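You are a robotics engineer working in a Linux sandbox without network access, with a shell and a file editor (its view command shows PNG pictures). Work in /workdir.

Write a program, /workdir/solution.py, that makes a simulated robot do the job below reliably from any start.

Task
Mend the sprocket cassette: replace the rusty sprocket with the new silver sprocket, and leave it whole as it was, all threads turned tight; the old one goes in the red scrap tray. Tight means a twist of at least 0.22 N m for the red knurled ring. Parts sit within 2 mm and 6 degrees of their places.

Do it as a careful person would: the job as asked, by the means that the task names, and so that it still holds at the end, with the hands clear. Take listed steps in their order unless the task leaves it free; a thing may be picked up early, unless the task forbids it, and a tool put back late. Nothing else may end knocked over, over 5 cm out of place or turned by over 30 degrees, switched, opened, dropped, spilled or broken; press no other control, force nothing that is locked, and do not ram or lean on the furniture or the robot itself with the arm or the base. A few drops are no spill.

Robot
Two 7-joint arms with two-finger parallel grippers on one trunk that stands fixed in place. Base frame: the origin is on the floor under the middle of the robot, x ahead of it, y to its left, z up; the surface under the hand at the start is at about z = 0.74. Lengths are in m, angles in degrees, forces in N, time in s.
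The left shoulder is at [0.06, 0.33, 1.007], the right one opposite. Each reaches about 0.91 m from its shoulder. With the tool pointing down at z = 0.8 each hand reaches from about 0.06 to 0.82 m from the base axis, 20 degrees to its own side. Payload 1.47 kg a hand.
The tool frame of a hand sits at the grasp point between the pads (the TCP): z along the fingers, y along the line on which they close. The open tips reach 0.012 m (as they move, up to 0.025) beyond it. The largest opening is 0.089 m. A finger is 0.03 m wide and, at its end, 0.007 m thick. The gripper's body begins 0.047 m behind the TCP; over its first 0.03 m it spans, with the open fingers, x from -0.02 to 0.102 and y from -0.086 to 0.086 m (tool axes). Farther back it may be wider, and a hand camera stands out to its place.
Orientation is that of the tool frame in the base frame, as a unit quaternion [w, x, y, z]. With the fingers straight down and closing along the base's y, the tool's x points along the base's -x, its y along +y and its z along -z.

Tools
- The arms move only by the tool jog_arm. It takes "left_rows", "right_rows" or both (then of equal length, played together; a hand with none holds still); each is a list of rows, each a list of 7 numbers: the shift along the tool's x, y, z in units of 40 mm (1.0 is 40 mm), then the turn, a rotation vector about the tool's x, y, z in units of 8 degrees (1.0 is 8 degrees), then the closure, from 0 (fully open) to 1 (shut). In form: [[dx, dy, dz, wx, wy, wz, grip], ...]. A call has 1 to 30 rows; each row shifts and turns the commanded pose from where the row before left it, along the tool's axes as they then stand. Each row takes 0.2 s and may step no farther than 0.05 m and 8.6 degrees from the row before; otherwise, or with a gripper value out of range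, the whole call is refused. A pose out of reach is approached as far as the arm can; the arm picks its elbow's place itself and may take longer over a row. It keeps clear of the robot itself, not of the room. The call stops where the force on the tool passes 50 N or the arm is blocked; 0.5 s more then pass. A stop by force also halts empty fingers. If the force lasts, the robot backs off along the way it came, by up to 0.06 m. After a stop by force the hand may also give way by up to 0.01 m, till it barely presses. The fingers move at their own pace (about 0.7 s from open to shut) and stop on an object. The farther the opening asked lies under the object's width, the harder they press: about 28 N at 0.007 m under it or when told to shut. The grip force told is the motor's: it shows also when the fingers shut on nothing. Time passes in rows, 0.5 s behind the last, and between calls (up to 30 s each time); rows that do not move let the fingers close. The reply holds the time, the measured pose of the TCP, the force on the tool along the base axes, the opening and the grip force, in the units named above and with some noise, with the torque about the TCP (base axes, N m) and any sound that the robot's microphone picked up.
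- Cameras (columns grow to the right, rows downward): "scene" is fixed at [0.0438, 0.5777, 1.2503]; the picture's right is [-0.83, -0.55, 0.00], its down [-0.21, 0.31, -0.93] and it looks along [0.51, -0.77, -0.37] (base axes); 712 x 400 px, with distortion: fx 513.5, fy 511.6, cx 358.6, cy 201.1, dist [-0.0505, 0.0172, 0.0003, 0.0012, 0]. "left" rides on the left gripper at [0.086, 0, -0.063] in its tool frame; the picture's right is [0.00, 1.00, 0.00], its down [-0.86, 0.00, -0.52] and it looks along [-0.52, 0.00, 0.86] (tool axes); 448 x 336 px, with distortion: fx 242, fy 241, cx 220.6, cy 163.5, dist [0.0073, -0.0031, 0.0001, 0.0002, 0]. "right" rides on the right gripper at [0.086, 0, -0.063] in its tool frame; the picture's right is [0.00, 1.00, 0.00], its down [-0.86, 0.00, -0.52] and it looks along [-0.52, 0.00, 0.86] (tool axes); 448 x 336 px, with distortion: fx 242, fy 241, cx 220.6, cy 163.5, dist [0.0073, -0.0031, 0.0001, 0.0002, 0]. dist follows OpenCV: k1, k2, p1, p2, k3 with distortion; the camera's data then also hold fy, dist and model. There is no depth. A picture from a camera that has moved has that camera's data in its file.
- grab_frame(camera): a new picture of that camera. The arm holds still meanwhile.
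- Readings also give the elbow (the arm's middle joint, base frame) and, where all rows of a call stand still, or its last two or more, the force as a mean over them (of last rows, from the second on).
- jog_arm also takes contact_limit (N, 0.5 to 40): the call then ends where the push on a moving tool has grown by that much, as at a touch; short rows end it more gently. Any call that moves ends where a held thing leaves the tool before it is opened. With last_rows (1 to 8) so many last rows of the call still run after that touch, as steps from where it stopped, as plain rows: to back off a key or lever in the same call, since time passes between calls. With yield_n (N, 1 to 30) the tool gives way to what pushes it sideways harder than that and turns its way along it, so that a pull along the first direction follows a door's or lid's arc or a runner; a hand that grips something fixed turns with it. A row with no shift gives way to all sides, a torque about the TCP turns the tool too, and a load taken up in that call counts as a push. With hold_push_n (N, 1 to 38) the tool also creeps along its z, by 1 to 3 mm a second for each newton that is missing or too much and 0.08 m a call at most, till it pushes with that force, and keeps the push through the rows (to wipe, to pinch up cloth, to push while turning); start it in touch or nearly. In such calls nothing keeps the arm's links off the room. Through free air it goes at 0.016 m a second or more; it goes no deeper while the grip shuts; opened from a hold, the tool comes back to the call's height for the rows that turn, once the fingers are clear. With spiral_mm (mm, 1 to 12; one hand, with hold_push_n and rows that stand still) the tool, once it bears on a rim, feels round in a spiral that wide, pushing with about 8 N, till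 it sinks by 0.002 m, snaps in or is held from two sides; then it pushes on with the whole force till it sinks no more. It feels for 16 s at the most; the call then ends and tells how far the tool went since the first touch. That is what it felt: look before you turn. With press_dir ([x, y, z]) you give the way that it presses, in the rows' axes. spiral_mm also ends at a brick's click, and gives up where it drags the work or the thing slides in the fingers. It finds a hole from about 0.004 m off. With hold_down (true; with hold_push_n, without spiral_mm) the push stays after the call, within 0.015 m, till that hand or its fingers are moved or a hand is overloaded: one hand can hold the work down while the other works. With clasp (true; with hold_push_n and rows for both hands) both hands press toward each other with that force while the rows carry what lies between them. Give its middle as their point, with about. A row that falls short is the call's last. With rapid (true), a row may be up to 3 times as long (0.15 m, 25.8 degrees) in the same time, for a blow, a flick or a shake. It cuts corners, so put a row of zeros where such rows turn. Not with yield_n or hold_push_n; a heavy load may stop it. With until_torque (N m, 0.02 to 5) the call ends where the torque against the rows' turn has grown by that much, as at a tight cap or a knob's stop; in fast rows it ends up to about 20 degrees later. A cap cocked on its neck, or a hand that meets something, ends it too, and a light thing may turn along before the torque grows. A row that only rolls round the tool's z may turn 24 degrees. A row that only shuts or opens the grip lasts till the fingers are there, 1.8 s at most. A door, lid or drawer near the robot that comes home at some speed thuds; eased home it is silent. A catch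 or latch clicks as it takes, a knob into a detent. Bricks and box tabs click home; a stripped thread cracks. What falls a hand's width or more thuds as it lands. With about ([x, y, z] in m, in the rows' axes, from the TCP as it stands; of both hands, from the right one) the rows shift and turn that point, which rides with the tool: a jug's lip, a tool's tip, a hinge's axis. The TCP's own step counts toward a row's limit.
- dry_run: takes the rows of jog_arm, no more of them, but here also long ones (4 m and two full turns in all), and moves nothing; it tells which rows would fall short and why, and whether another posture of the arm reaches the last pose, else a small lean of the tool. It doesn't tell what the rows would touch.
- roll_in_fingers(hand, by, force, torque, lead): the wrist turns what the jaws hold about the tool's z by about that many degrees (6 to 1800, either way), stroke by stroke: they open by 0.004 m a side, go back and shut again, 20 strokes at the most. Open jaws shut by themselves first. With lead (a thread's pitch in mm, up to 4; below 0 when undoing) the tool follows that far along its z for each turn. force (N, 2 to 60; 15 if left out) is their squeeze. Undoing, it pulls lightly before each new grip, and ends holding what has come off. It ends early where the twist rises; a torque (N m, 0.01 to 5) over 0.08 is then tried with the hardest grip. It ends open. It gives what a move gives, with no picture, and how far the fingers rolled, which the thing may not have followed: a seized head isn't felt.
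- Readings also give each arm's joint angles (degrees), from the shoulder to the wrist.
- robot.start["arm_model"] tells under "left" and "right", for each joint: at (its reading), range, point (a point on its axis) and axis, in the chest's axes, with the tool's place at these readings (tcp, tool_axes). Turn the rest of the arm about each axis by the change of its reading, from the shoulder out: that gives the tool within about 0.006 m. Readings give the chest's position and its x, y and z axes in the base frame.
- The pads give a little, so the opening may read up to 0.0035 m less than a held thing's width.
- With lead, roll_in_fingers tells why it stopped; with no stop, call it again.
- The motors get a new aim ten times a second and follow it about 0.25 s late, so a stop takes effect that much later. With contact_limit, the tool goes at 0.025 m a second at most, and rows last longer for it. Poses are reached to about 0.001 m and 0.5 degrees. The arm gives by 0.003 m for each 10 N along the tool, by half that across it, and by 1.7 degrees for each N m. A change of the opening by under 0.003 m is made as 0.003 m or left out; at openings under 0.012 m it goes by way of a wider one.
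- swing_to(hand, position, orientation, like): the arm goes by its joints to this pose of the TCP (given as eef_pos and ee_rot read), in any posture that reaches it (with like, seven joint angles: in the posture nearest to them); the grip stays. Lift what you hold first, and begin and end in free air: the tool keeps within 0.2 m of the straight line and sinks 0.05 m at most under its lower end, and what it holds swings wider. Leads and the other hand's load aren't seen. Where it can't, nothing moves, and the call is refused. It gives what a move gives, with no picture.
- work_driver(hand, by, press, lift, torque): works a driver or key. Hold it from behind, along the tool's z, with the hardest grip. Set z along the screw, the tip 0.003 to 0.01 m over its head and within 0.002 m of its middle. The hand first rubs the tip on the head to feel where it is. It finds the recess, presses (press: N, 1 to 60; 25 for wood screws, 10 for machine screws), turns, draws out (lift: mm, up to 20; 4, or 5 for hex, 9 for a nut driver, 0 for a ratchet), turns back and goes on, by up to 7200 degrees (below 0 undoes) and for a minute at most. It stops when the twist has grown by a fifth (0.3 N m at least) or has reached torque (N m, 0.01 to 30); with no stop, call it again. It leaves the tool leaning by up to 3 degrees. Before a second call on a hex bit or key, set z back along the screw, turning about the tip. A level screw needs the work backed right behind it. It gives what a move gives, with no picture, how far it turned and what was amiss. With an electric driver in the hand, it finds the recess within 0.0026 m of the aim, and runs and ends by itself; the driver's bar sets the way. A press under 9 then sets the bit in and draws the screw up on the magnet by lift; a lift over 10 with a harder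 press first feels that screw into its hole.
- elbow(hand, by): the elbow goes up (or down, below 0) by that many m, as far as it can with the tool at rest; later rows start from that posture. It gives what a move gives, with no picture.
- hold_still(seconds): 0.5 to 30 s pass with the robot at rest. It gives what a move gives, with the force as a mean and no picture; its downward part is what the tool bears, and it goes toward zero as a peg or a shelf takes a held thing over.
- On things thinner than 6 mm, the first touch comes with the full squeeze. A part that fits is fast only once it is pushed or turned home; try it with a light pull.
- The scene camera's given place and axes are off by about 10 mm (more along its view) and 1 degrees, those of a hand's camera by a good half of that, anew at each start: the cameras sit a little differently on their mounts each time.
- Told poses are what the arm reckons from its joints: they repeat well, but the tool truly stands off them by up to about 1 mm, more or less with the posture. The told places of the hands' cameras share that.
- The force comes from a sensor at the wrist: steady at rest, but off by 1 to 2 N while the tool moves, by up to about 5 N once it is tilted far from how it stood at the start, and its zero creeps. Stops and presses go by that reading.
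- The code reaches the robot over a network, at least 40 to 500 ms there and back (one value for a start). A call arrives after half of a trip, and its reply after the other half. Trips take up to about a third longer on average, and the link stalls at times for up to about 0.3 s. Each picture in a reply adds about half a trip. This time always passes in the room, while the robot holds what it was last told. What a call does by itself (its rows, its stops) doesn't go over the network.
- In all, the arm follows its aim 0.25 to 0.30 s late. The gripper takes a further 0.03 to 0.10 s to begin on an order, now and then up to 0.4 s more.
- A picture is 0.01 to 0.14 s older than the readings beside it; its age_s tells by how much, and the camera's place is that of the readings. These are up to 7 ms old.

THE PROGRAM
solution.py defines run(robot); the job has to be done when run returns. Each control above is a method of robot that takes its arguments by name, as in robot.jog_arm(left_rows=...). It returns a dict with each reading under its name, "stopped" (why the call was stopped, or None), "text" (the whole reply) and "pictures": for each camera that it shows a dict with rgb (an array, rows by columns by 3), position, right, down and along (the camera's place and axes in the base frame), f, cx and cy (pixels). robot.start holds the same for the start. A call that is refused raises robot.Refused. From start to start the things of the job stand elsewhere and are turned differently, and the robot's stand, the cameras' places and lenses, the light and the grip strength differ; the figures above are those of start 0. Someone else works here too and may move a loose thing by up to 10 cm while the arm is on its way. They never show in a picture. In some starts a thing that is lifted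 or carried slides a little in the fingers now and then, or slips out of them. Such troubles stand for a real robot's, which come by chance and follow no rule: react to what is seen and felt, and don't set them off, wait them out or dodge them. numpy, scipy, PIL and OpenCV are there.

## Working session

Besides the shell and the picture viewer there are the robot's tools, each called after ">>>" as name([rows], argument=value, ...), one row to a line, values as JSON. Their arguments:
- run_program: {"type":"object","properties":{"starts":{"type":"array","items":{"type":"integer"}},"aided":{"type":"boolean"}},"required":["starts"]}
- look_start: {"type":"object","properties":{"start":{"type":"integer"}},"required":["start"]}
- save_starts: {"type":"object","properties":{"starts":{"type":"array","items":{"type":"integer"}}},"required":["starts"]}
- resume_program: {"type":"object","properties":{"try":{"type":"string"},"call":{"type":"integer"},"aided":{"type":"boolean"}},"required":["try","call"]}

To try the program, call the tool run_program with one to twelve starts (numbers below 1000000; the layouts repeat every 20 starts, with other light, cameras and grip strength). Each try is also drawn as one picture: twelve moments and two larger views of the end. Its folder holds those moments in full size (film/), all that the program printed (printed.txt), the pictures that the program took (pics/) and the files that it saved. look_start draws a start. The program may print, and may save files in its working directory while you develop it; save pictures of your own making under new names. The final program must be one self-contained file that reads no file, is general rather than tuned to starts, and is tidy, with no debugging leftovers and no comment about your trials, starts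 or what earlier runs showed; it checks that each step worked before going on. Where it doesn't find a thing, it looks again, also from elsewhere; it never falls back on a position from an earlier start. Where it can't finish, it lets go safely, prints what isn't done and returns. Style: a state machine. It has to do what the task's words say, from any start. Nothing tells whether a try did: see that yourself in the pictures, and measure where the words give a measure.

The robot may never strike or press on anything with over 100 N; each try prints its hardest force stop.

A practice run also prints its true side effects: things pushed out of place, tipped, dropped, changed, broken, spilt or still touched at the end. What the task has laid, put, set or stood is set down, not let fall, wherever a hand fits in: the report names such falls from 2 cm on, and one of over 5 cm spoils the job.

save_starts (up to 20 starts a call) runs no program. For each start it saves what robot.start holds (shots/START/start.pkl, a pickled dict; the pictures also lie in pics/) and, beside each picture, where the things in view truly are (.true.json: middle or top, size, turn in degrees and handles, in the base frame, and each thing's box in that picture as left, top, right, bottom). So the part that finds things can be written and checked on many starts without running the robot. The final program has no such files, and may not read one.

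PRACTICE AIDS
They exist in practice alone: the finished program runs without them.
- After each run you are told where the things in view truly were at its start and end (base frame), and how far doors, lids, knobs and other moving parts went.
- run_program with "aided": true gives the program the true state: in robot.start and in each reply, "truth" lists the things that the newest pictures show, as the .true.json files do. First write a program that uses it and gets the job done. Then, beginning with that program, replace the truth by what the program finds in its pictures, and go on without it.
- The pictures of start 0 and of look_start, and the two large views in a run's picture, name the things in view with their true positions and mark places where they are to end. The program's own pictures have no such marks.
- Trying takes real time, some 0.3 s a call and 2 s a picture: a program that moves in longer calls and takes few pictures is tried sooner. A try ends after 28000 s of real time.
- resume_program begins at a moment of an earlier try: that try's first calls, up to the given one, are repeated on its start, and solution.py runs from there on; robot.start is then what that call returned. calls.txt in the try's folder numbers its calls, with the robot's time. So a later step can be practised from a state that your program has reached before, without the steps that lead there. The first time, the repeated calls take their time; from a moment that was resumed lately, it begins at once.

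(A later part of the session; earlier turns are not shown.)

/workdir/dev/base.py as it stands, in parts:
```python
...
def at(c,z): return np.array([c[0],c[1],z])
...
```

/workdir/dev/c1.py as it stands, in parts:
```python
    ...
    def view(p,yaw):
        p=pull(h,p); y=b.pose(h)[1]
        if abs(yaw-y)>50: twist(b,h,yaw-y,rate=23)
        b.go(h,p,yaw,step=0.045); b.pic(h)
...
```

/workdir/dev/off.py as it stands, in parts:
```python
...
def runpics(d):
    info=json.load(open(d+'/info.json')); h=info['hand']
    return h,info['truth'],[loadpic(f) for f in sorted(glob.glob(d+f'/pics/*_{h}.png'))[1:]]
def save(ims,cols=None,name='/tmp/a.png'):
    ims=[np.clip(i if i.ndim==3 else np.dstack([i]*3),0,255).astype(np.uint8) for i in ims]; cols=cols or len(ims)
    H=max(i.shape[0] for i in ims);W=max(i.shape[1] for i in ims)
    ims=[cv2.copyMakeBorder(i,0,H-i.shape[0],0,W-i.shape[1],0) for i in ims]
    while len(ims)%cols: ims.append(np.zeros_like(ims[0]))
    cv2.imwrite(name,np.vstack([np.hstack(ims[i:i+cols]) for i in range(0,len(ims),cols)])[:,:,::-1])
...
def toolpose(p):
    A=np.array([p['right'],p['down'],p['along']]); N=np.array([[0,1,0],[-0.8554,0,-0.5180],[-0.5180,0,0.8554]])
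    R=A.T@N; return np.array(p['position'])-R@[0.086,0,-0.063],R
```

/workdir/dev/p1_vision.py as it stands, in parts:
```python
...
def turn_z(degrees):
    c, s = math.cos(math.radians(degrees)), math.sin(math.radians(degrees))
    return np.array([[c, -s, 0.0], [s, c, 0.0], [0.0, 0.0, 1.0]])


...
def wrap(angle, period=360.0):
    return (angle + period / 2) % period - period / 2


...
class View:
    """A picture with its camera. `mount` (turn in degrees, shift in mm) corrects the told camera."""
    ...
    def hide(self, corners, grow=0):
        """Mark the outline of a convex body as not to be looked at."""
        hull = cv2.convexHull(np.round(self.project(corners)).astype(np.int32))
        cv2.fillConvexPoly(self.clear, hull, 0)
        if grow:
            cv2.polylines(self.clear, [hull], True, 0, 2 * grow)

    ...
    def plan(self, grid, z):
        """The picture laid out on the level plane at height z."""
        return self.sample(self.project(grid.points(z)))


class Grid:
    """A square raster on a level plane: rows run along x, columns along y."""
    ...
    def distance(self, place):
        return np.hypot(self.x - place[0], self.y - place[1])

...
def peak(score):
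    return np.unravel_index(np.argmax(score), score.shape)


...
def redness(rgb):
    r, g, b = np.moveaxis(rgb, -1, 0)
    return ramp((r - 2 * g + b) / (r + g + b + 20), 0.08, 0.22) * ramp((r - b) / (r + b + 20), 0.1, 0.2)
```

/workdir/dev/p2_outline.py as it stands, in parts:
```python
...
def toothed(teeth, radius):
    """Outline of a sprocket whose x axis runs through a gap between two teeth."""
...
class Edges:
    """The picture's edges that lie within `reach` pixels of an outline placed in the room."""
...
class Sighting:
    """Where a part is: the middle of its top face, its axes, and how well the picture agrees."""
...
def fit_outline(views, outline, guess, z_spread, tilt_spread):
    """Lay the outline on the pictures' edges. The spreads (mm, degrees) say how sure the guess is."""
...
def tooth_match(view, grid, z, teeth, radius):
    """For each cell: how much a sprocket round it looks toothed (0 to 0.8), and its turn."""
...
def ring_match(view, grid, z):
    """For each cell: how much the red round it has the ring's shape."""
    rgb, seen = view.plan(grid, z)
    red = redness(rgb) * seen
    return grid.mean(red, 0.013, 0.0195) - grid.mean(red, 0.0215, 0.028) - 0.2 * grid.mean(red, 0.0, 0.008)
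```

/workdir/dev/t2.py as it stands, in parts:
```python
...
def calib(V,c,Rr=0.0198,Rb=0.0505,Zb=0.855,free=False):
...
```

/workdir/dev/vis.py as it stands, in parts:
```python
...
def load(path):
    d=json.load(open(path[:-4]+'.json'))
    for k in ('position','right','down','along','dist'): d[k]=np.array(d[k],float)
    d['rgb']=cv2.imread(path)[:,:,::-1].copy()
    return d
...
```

View /tmp/a.png

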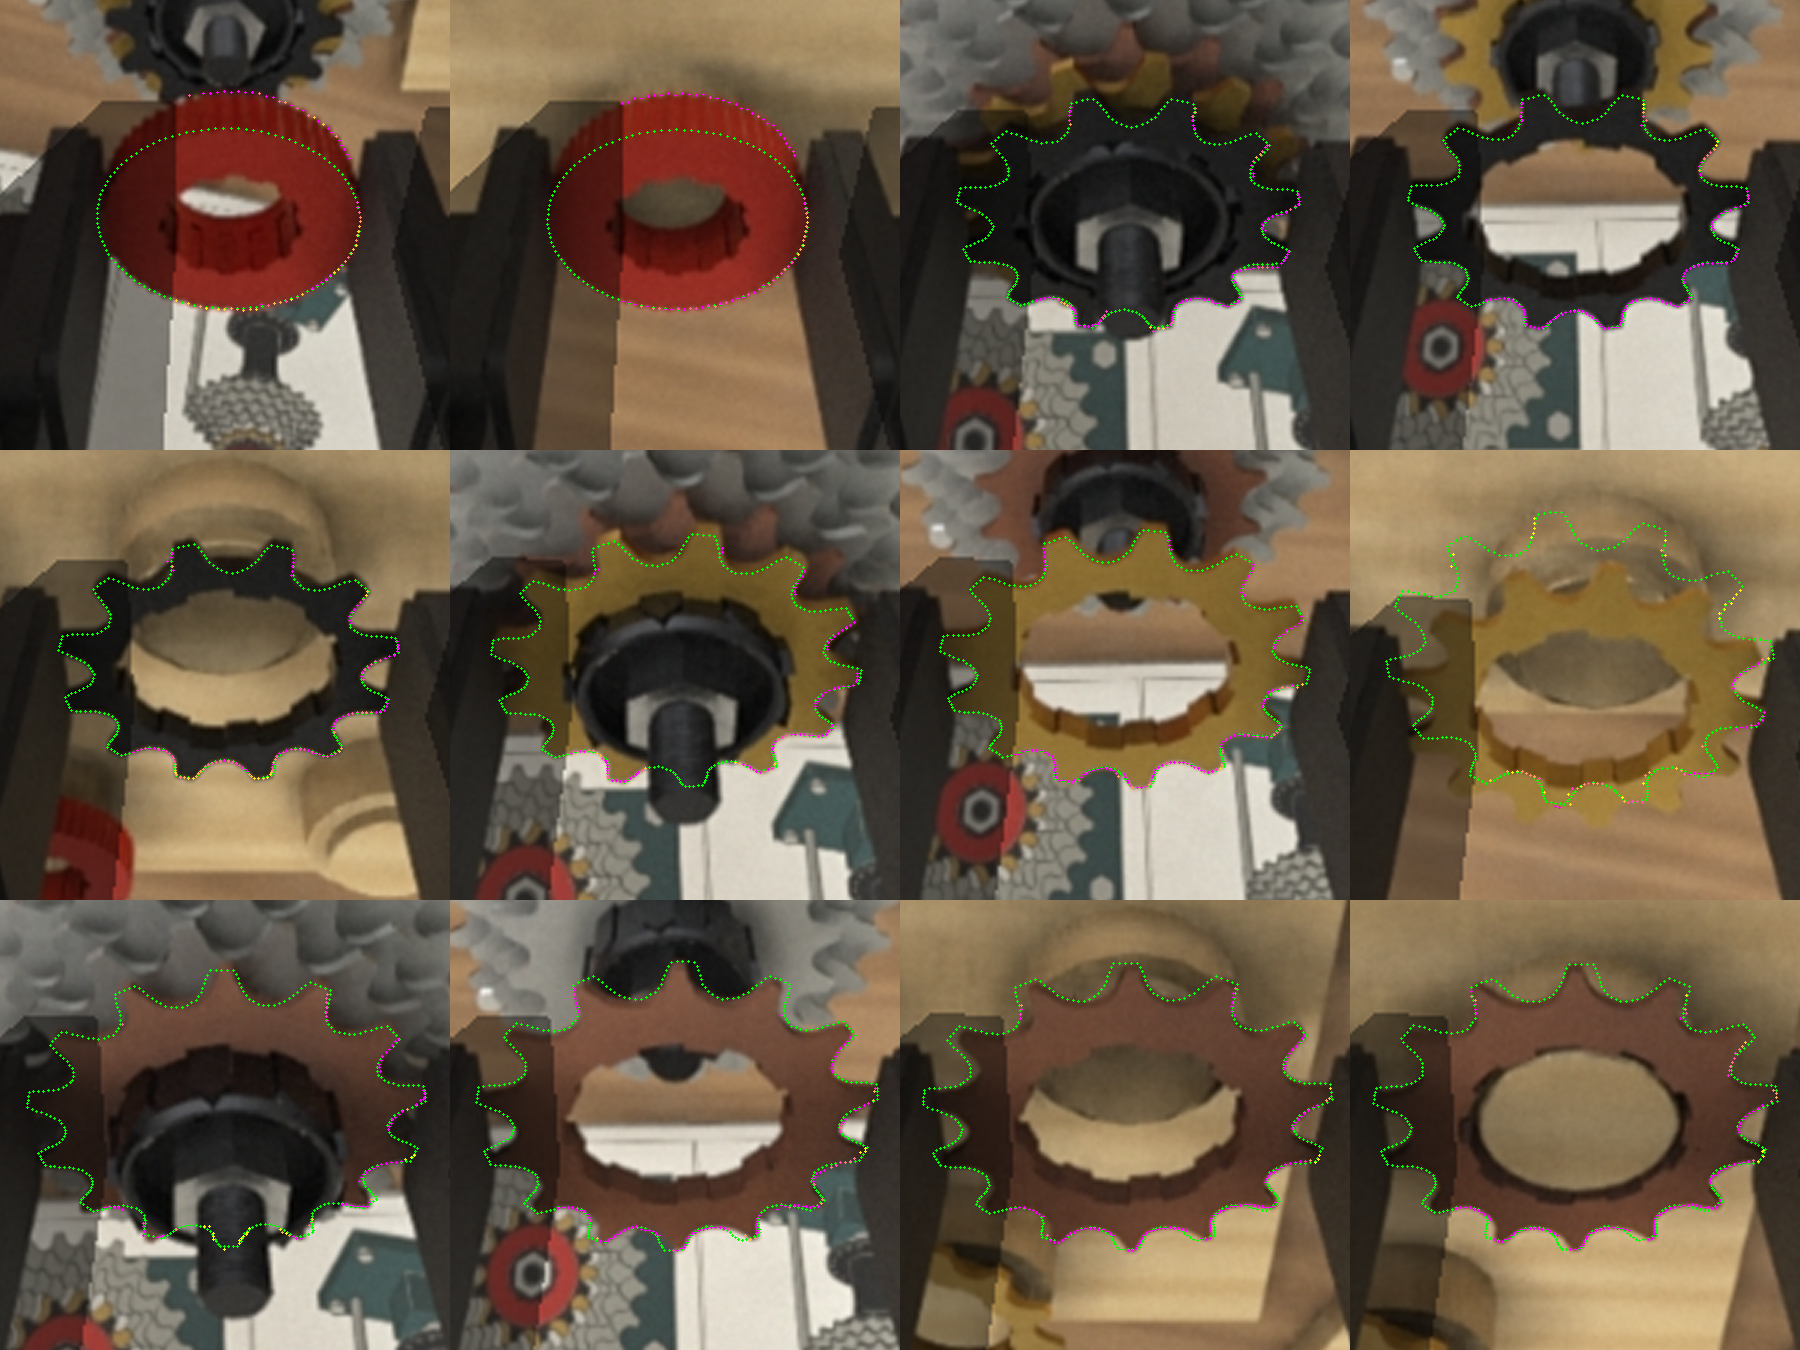

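```bash
cd /workdir/dev; sed -i 1d t4.py; python3 t4.py
```

```text
[ 0.38 -0.58  1.32 -4.95 -2.94  3.19  0.15 -0.01  1.3  -0.    0.   -0.  ] 0.7985195013081527 [[0.32, 0.38, 0.47, 0.56], [0.8, 0.54, 0.84, 0.88]]
35 0.7 [0.5 0. ] fit [ 0.7   0.43 -0.09] abs [ 0.5309 -0.0691  0.942 ] yaw 70.52 tilt [-1.026 -0.912] q 0.49 notch [(np.float64(0.01), np.float64(9.9)), (np.float64(0.02), np.float64(9.9)), (np.float64(0.02), np.float64(9.1))]
44 0.72 [0.5 0. ] fit [ 1.22  0.79 -0.21] abs [0.5671 0.1126 0.7718] yaw 75.26 tilt [-0.228 -0.285] q 0.9 notch [(np.float64(0.02), np.float64(1.8)), (np.float64(0.01), np.float64(6.1)), (np.float64(0.01), np.float64(8.5))]
58 0.37 [0.  0.5] fit [0.37 0.35 0.11] abs [ 0.5302 -0.0691  0.8868] yaw 0.65 tilt [0.285 0.399] q 0.65 notch [(np.float64(0.1), np.float64(1.2)), (np.float64(0.18), np.float64(1.0)), (np.float64(0.22), np.float64(0.8))]
63 0.65 [0.5 0. ] fit [0.44 0.22 0.08] abs [ 0.5309 -0.0698  0.9269] yaw 0.69 tilt [-0.456  0.969] q 0.83 notch [(np.float64(0.11), np.float64(-1.6)), (np.float64(0.19), np.float64(-0.3)), (np.float64(0.26), np.float64(0.3))]
71 0.75 [0.  0.5] fit [0.16 0.44 0.12] abs [0.4819 0.1267 0.7822] yaw 0.77 tilt [-0.285  0.057] q 0.68 notch [(np.float64(0.08), np.float64(-0.4)), (np.float64(0.15), np.float64(0.5)), (np.float64(0.22), np.float64(0.8))]
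87 0.3 [-7.   5.5] fit [-8.49  5.34 -0.26] abs [ 0.5216 -0.0646  0.8817] yaw 6.8 tilt [-5.757  6.726] q 0.13 notch [(np.float64(0.08), np.float64(16.3)), (np.float64(0.07), np.float64(15.0)), (np.float64(0.06), np.float64(13.4))]
92 0.27 [0.5 0. ] fit [0.06 0.36 0.28] abs [ 0.5298 -0.0694  0.9215] yaw 1.21 tilt [-0.057  0.228] q 0.8 notch [(np.float64(0.23), np.float64(0.2)), (np.float64(0.3), np.float64(0.5)), (np.float64(0.34), np.float64(0.7))]
100 0.37 [-0.5 -0.5] fit [0.05 0.27 0.28] abs [0.5434 0.1848 0.7832] yaw 1.07 tilt [-0.171  0.627] q 0.83 notch [(np.float64(0.19), np.float64(0.6)), (np.float64(0.27), np.float64(0.6)), (np.float64(0.32), np.float64(0.7))]
116 0.3 [-7.5 -5. ] fit [-6.21 -4.87 -1.98] abs [ 0.5244 -0.075   0.875 ] yaw -6.85 tilt [-6.726 -2.28 ] q 0.15 notch [(np.float64(0.15), np.float64(2.1)), (np.float64(0.15), np.float64(1.6)), (np.float64(0.14), np.float64(1.2))]
121 0.39 [0. 0.] fit [-0.42  0.32 -0.04] abs [ 0.5305 -0.069   0.9167] yaw 0.75 tilt [-0.228  1.197] q 0.59 notch [(np.float64(0.15), np.float64(0.4)), (np.float64(0.23), np.float64(0.4)), (np.float64(0.27), np.float64(0.6))]
128 0.56 [ 0.  -0.5] fit [-0.56  0.09 -0.15] abs [0.4588 0.1984 0.7828] yaw 1.14 tilt [-1.311  0.684] q 0.69 notch [(np.float64(0.12), np.float64(0.4)), (np.float64(0.16), np.float64(0.4)), (np.float64(0.19), np.float64(0.6))]
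130 0.5 [-0.5  0. ] fit [-0.69  0.28  0.27] abs [0.4589 0.1987 0.7692] yaw 0.72 tilt [-0.285  0.969] q 0.67 notch [(np.float64(0.17), np.float64(0.8)), (np.float64(0.25), np.float64(0.7)), (np.float64(0.31), np.float64(0.7))]
```

View /tmp/a.png

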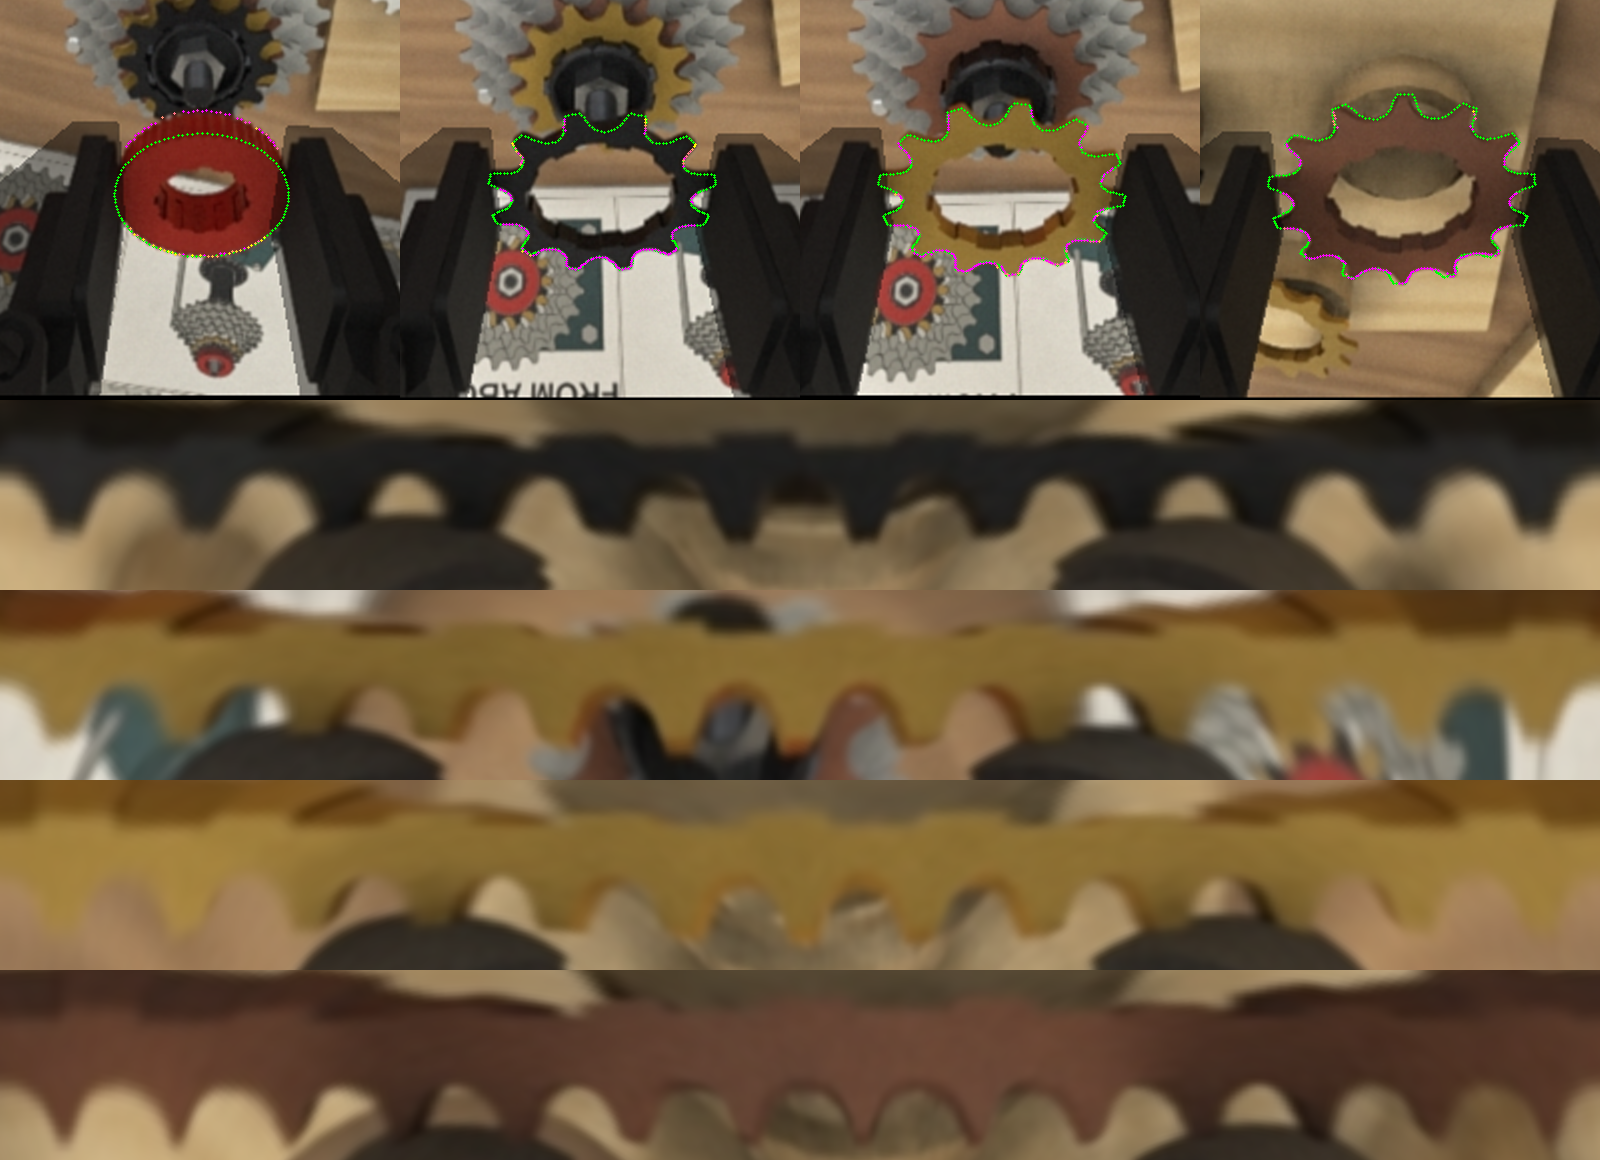

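```bash
cd /workdir/dev; cat > p3_find.py <<'E'

# ---------------------------------------------------------------- the table and the tray

def bare_table(view, grid, z):
    """Which cells show nothing but the table's wood, and which are in sight at all."""
    rgb, seen = view.plan(grid, z)
    rgb = cv2.GaussianBlur(rgb, (0, 0), 0.004 / grid.cell) + 4
    r, g, b = np.moveaxis(np.log(np.maximum(rgb, 1)), -1, 0)
    tone = np.stack([r - g, g - b, (r + g + b) / 3], -1)
    brown = seen & (r - g > 0.12) & (r - g < 0.55) & (g - b > 0.12)
    if not brown.any():
        return brown, seen
    off = tone - np.median(tone[brown], axis=0)
    return seen & (np.abs(off[..., :2]).max(-1) < 0.1) & (off[..., 2] > -0.5) & (off[..., 2] < 0.35), seen


def find_tray(view, around, table):
    """The largest red patch: its middle, the way of its long side, and whether it is the whole tray."""
    grid = Grid(around, 0.35, 0.002)
    red = np.ones(grid.x.shape, bool)
    for z in (table + 0.003, table + TRAY_RIM):
        rgb, seen = view.plan(grid, z)
        red &= seen & (redness(rgb) > 0.4)
    red = cv2.morphologyEx(red.astype(np.uint8), cv2.MORPH_OPEN, np.ones((5, 5), np.uint8))
    patches = cv2.findContours(red, cv2.RETR_EXTERNAL, cv2.CHAIN_APPROX_NONE)[0]
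    patch = max(patches, key=cv2.contourArea, default=None)
    if patch is None or cv2.contourArea(patch) * grid.cell ** 2 < 0.3 * TRAY_SIZE[0] * TRAY_SIZE[1]:
        return None
    cells = patch[:, 0, ::-1].astype(np.float32)
    middle, size, angle = cv2.minAreaRect(cells)
    whole = np.abs(np.sort(size)[::-1] * grid.cell - TRAY_SIZE).max() < 0.012
    place = grid.place((0, 0)) + np.array(middle) * grid.cell
    return place, angle + (90 if size[1] > size[0] else 0), whole
E
cat > t5.py <<'E'
exec(open('/workdir/dev/t2.py').read().split("if __name__")[0]); exec(open('/workdir/dev/p3_find.py').read())
TRAY_RIM=0.025; TRAY_SIZE=(0.148,0.118)
def tip(gap): return math.sqrt(0.055**2-(gap/2-0.009)**2)-0.03
def hide_fingers(v,p,R,gap):
    for side in (-1,1):
        pts=[(x,side*(gap/2+y),z) for x in (-0.016,0.016) for y,z in ((-0.0004,tip(gap)+0.0005),(0.009,tip(gap)+0.0005),(-0.0004,-0.03),(0.04,-0.03))]
        v.hide(np.array(pts)@R.T+p,1)
for s in range(20):
    d=pickle.load(open(f'/workdir/shots/{s}/start.pkl','rb')); T={}
    for f in glob.glob(f'/workdir/shots/{s}/pics/*.true.json'):
        j=json.load(open(f))
        for x in (j if isinstance(j,list) else j.get('things',j)): T[x['name']]=x
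    c=T['red knurled ring']['centre']; g=Grid((0.55,0),0.45,0.0015); out=[]
    for k in ('left','right'):
        sc=ring_match(View(d['pictures'][k]),g,0.8916); near=g.distance(c)<0.03; out+=[round(float(sc[near].max()),2),round(float(sc[~near].max()),2)]
    print(s,out,end=' | ')
print(); ims=[]
for d in sorted(glob.glob('/workdir/runs/011_*')):
    h,T,P=runpics(d); c=np.array(T['red knurled ring']['centre'])[:2]
    x,*_=calib([View(p) for p in P[:6]],c,0.0199,0.0502,0.8573)
    V=[View(p,x[:6]) for p in P]
    for v,p in zip(V,P): hide_fingers(v,*toolpose(p),0.0889)
    t=np.array(T['scrap tray']['top'][:2]); 
    for k in (6,7):
        r=find_tray(V[k],c,0.74); print(d[-8:],k,None if r is None else (((r[0]-t)*1000).round(1),round(wrap(r[1]-T['scrap tray']['yaw'],180),1),r[2]),end='   ')
    s=np.array(T['new silver sprocket']['centre']); o=toothed(14,0.03)
    for k in (6,8,9):
        g=Grid(c,0.35,0.001); sc,ph=tooth_match(V[k],g,0.7683,14,0.03); i=peak(sc); f=fit_outline([V[k]],o,Sighting(at(g.place(i),0.769),turn_z(ph[i])),3,2); sc2=sc[g.distance(g.place(i))>0.02].max()
        print('S',round(sc[i],2),round(sc2,2),((f.place-at(s,0.769))*1000).round(1),round(f.quality,2),Edges(V[k],o,f.place,f.axes,2).colour.round() if k==9 else '',end=' ')
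    print()
    g=Grid(c-[0.1,0],0.35,0.002); b,seen=bare_table(V[6],g,0.74); im=V[6].plan(g,0.74)[0]*seen[...,None]; im[...,2]+=120*b; ims.append(im)
save(ims,4)
E
time python3 t5.py
```

```text
0 [0.7, 0.29, 0.77, 0.6] | 1 [0.49, 0.51, 0.32, 0.46] | 2 [0.68, 0.5, 0.3, 0.54] | 3 [0.92, 0.29, 0.75, 0.57] | 4 [0.69, 0.3, 0.96, 0.55] | 5 [0.66, 0.39, 0.68, 0.65] | 6 [0.57, 0.27, 0.86, 0.54] | 7 [0.39, 0.31, 0.68, 0.63] | 8 [0.57, 0.47, 0.67, 0.64] | 9 [0.5, 0.33, 0.62, 0.47] | 10 [0.71, 0.28, 0.59, 0.52] | 11 [0.63, 0.53, 0.64, 0.48] | 12 [0.79, 0.24, 0.69, 0.42] | 13 [0.73, 0.38, 0.83, 0.64] | 14 [0.81, 0.4, 0.84, 0.68] | 15 [0.73, 0.41, 0.74, 0.67] | 16 [0.62, 0.37, 0.44, 0.45] | 17 [0.78, 0.38, 0.9, 0.64] | 18 [0.73, 0.46, 0.19, 0.61] | 19 [0.58, 0.27, 0.78, 0.68] | 
_start11 6 (array([ 1.3, -0.3]), -0.3, np.True_)   _start11 7 (array([0.5, 0.4]), -0.2, np.True_)   S 0.9 0.41 [-0.8 -1.7  3.6] 0.99  S 0.85 0.3 [-0.8 -0.4  1.1] 0.98  S 0.67 0.28 [-0.5 -0.4  0.7] 0.98 [155. 151. 143.] 
_start12 6 (array([-0.7,  1.3]), 0.1, np.True_)   _start12 7 (array([-1.1,  0.9]), -0.1, np.True_)   S 0.67 0.25 [-2.9 -0.8  3.1] 0.85  S 0.8 0.27 [-1.1 -0.   2.2] 0.94  S 0.71 0.28 [-0.5 -0.1  1.1] 0.92 [131. 130. 121.] 
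_start14 6 (array([-1.6, -1.5]), -1.1, np.True_)   _start14 7 (array([-0.2,  0.3]), -0.8, np.True_)   S 0.7 0.28 [0.8 0.1 0.3] 0.96  S 0.86 0.31 [-0.2  0.4  1.2] 1.0  S 0.7 0.26 [0.2 0.5 0.6] 0.97 [129. 131. 125.] 
_start16 6 (array([ 0.2, -1. ]), 0.2, np.True_)   _start16 7 (array([ 1.2, -0.4]), 0.5, np.True_)   S 0.65 0.25 [ 1.  -0.  -0.4] 0.96  S 0.85 0.28 [ 0.1 -0.8  1.8] 0.99  S 0.69 0.28 [ 0.5 -0.6  0.2] 0.99 [191. 181. 168.] 
1_start2 6 (array([0.7, 4.8]), 0.3, np.False_)   1_start2 7 (array([ 0.4, -0.6]), 0.3, np.True_)   S 0.56 0.26 [-0.5 -1.   0. ] 0.81  S 0.83 0.32 [ 0.1 -0.8  0.5] 0.99  S 0.69 0.29 [0.4 0.1 0.4] 0.98 [115. 108.  98.] 
1_start6 6 (array([0.5, 0.1]), 0.5, np.True_)   1_start6 7 (array([ 0.1, -0.3]), 0.3, np.True_)   S 0.7 0.26 [-1.2 -0.6  1. ] 0.9  S 0.79 0.26 [-1.2 -1.   1.6] 0.95  S 0.69 0.29 [-0.4 -0.9  0.7] 0.92 [151. 145. 135.] 
1_start7 6 (array([0.4, 0.9]), 0.1, np.True_)   1_start7 7 (array([-0.6,  0.2]), 0.2, np.True_)   S 0.44 0.21 [-0.2  0.9 -0.4] 0.7  S 0.78 0.34 [-1.2 -0.3  2.6] 0.96  S 0.7 0.27 [-0.6  0.4  0.3] 0.94 [142. 142. 136.] 
1_start8 6 (array([0.6, 0.3]), -0.4, np.True_)   1_start8 7 (array([0.3, 0.3]), -0.2, np.True_)   S 0.71 0.27 [-0.1 -1.   1.8] 0.89  S 0.83 0.27 [-0.  -0.7  2.8] 0.96  S 0.7 0.26 [ 0.4 -0.2  0.3] 0.94 [138. 134. 127.] 
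real	0m20.895s
user	0m20.523s
sys	0m0.908s
```

View /tmp/a.png

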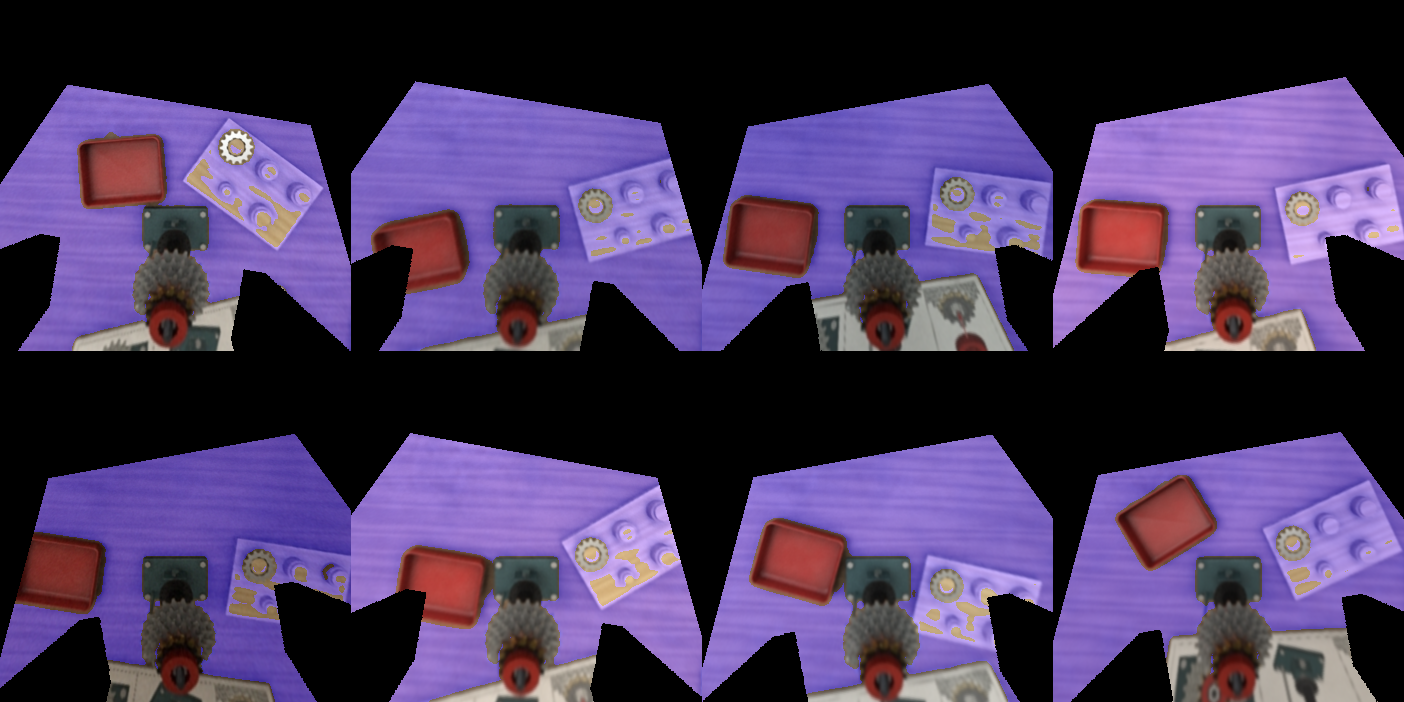

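```bash
cd /workdir/dev; cat > t6.py <<'E'
src=open('/workdir/dev/t5.py').read(); exec(src[:src.index('for s in range(20)')])
for s in range(20):
    d=pickle.load(open(f'/workdir/shots/{s}/start.pkl','rb')); T={}
    for f in glob.glob(f'/workdir/shots/{s}/pics/*.true.json'):
        j=json.load(open(f))
        for x in (j if isinstance(j,list) else j.get('things',j)): T[x['name']]=x
    c=T['red knurled ring']['centre']; g=Grid((0.55,0),0.45,0.0015); tot=0; o=[]
    for k in ('left','right'):
        v=View(d['pictures'][k]); hide_fingers(v,*toolpose(d['pictures'][k]),0.0889)
        a=np.maximum(ring_match(v,g,0.8916),0); b=tooth_match(v,g,0.857,24,0.0502)[0]
        a=cv2.dilate(a,np.ones((7,7),np.uint8)); o.append(round(float(b[g.distance(c)<0.02].max()),2))
        tot=tot+cv2.dilate((a*(b+0.1)).astype(np.float32),np.ones((11,11),np.uint8))
    near=g.distance(c)<0.04
    print(s,o,round(float(tot[near].max()),2),round(float(tot[~near].max()),2),end=' | ')
print()
for d in sorted(glob.glob('/workdir/runs/011_*')):
    h,T,P=runpics(d); c=np.array(T['red knurled ring']['centre'])[:2]; v=View(P[6]); s=T['new silver sprocket']
    def tone(p,half):
        rgb,seen=v.plan(Grid(p,half,0.002),0.745); rgb=cv2.GaussianBlur(rgb,(0,0),2)+4; r,g,b=np.moveaxis(np.log(rgb),-1,0); t=np.stack([r-g,g-b,r-2*g+b,(r+g+b)/3],-1)[seen]; return np.percentile(t,[1,50,99],axis=0).T.round(2).tolist()
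    print(d[-8:],'table',tone(c+[-0.18,0.02],0.04),'\n      board',tone(np.array(s['centre'][:2])+(turn_z(s['yaw'])@[-0.038,0.03,0])[:2],0.012))
E
time python3 t6.py
```

```text
0 [0.15, 0.12] 0.32 0.09 | 1 [0.1, 0.09] 0.15 0.1 | 2 [0.12, 0.13] 0.13 0.08 | 3 [0.23, 0.16] 0.49 0.09 | 4 [0.15, 0.5] 0.75 0.1 | 5 [0.16, 0.11] 0.26 0.1 | 6 [0.18, 0.14] 0.33 0.07 | 7 [0.12, 0.13] 0.16 0.09 | 8 [0.05, 0.1] 0.2 0.09 | 9 [0.14, 0.07] 0.08 0.07 | 10 [0.1, 0.09] 0.17 0.09 | 11 [0.1, 0.07] 0.23 0.09 | 12 [0.06, 0.06] 0.22 0.06 | 13 [0.09, 0.11] 0.22 0.12 | 14 [0.19, 0.17] 0.47 0.11 | 15 [0.1, 0.12] 0.3 0.1 | 16 [0.06, 0.1] 0.17 0.06 | 17 [0.16, 0.37] 0.59 0.11 | 18 [0.16, 0.13] 0.16 0.1 | 19 [0.18, 0.23] 0.41 0.12 | 
_start11 table [[0.16, 0.22, 0.23], [0.23, 0.26, 0.3], [-0.13, -0.04, -0.01], [4.51, 4.67, 4.94]] 
      board [[0.1, 0.16, 0.17], [0.17, 0.29, 0.31], [-0.15, -0.13, -0.07], [4.74, 4.86, 4.96]]
_start12 table [[0.18, 0.2, 0.21], [0.23, 0.26, 0.29], [-0.09, -0.07, -0.04], [4.6, 4.65, 4.71]] 
      board [[0.09, 0.14, 0.15], [0.2, 0.31, 0.33], [-0.18, -0.16, -0.11], [4.74, 4.84, 4.92]]
_start14 table [[0.16, 0.18, 0.19], [0.21, 0.24, 0.26], [-0.08, -0.07, -0.04], [4.49, 4.57, 4.64]] 
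      board [[0.01, 0.06, 0.12], [0.09, 0.16, 0.29], [-0.17, -0.11, -0.08], [4.68, 4.83, 4.87]]
_start16 table [[0.24, 0.25, 0.26], [0.25, 0.27, 0.29], [-0.04, -0.02, -0.0], [4.84, 4.89, 4.94]] 
      board [[0.13, 0.19, 0.2], [0.19, 0.32, 0.34], [-0.15, -0.12, -0.06], [4.92, 5.04, 5.07]]
1_start2 table [[0.25, 0.27, 0.28], [0.29, 0.31, 0.33], [-0.06, -0.04, -0.03], [4.3, 4.37, 4.43]] 
      board [[0.15, 0.2, 0.22], [0.24, 0.35, 0.37], [-0.16, -0.15, -0.09], [4.59, 4.64, 4.71]]
1_start6 table [[0.22, 0.23, 0.24], [0.24, 0.27, 0.29], [-0.05, -0.04, -0.02], [4.72, 4.78, 4.85]] 
      board [[0.08, 0.16, 0.18], [0.13, 0.29, 0.32], [-0.14, -0.13, -0.05], [4.95, 5.06, 5.14]]
1_start7 table [[0.18, 0.2, 0.21], [0.22, 0.24, 0.25], [-0.06, -0.05, -0.03], [4.67, 4.75, 4.82]] 
      board [[0.04, 0.08, 0.14], [0.09, 0.16, 0.29], [-0.15, -0.09, -0.06], [4.93, 5.02, 5.05]]
1_start8 table [[0.21, 0.22, 0.24], [0.23, 0.25, 0.27], [-0.05, -0.03, -0.01], [4.66, 4.71, 4.77]] 
      board [[0.05, 0.15, 0.17], [0.07, 0.25, 0.3], [-0.13, -0.1, -0.02], [4.77, 4.86, 5.01]]
real	0m15.257s
user	0m15.019s
sys	0m0.820s
```

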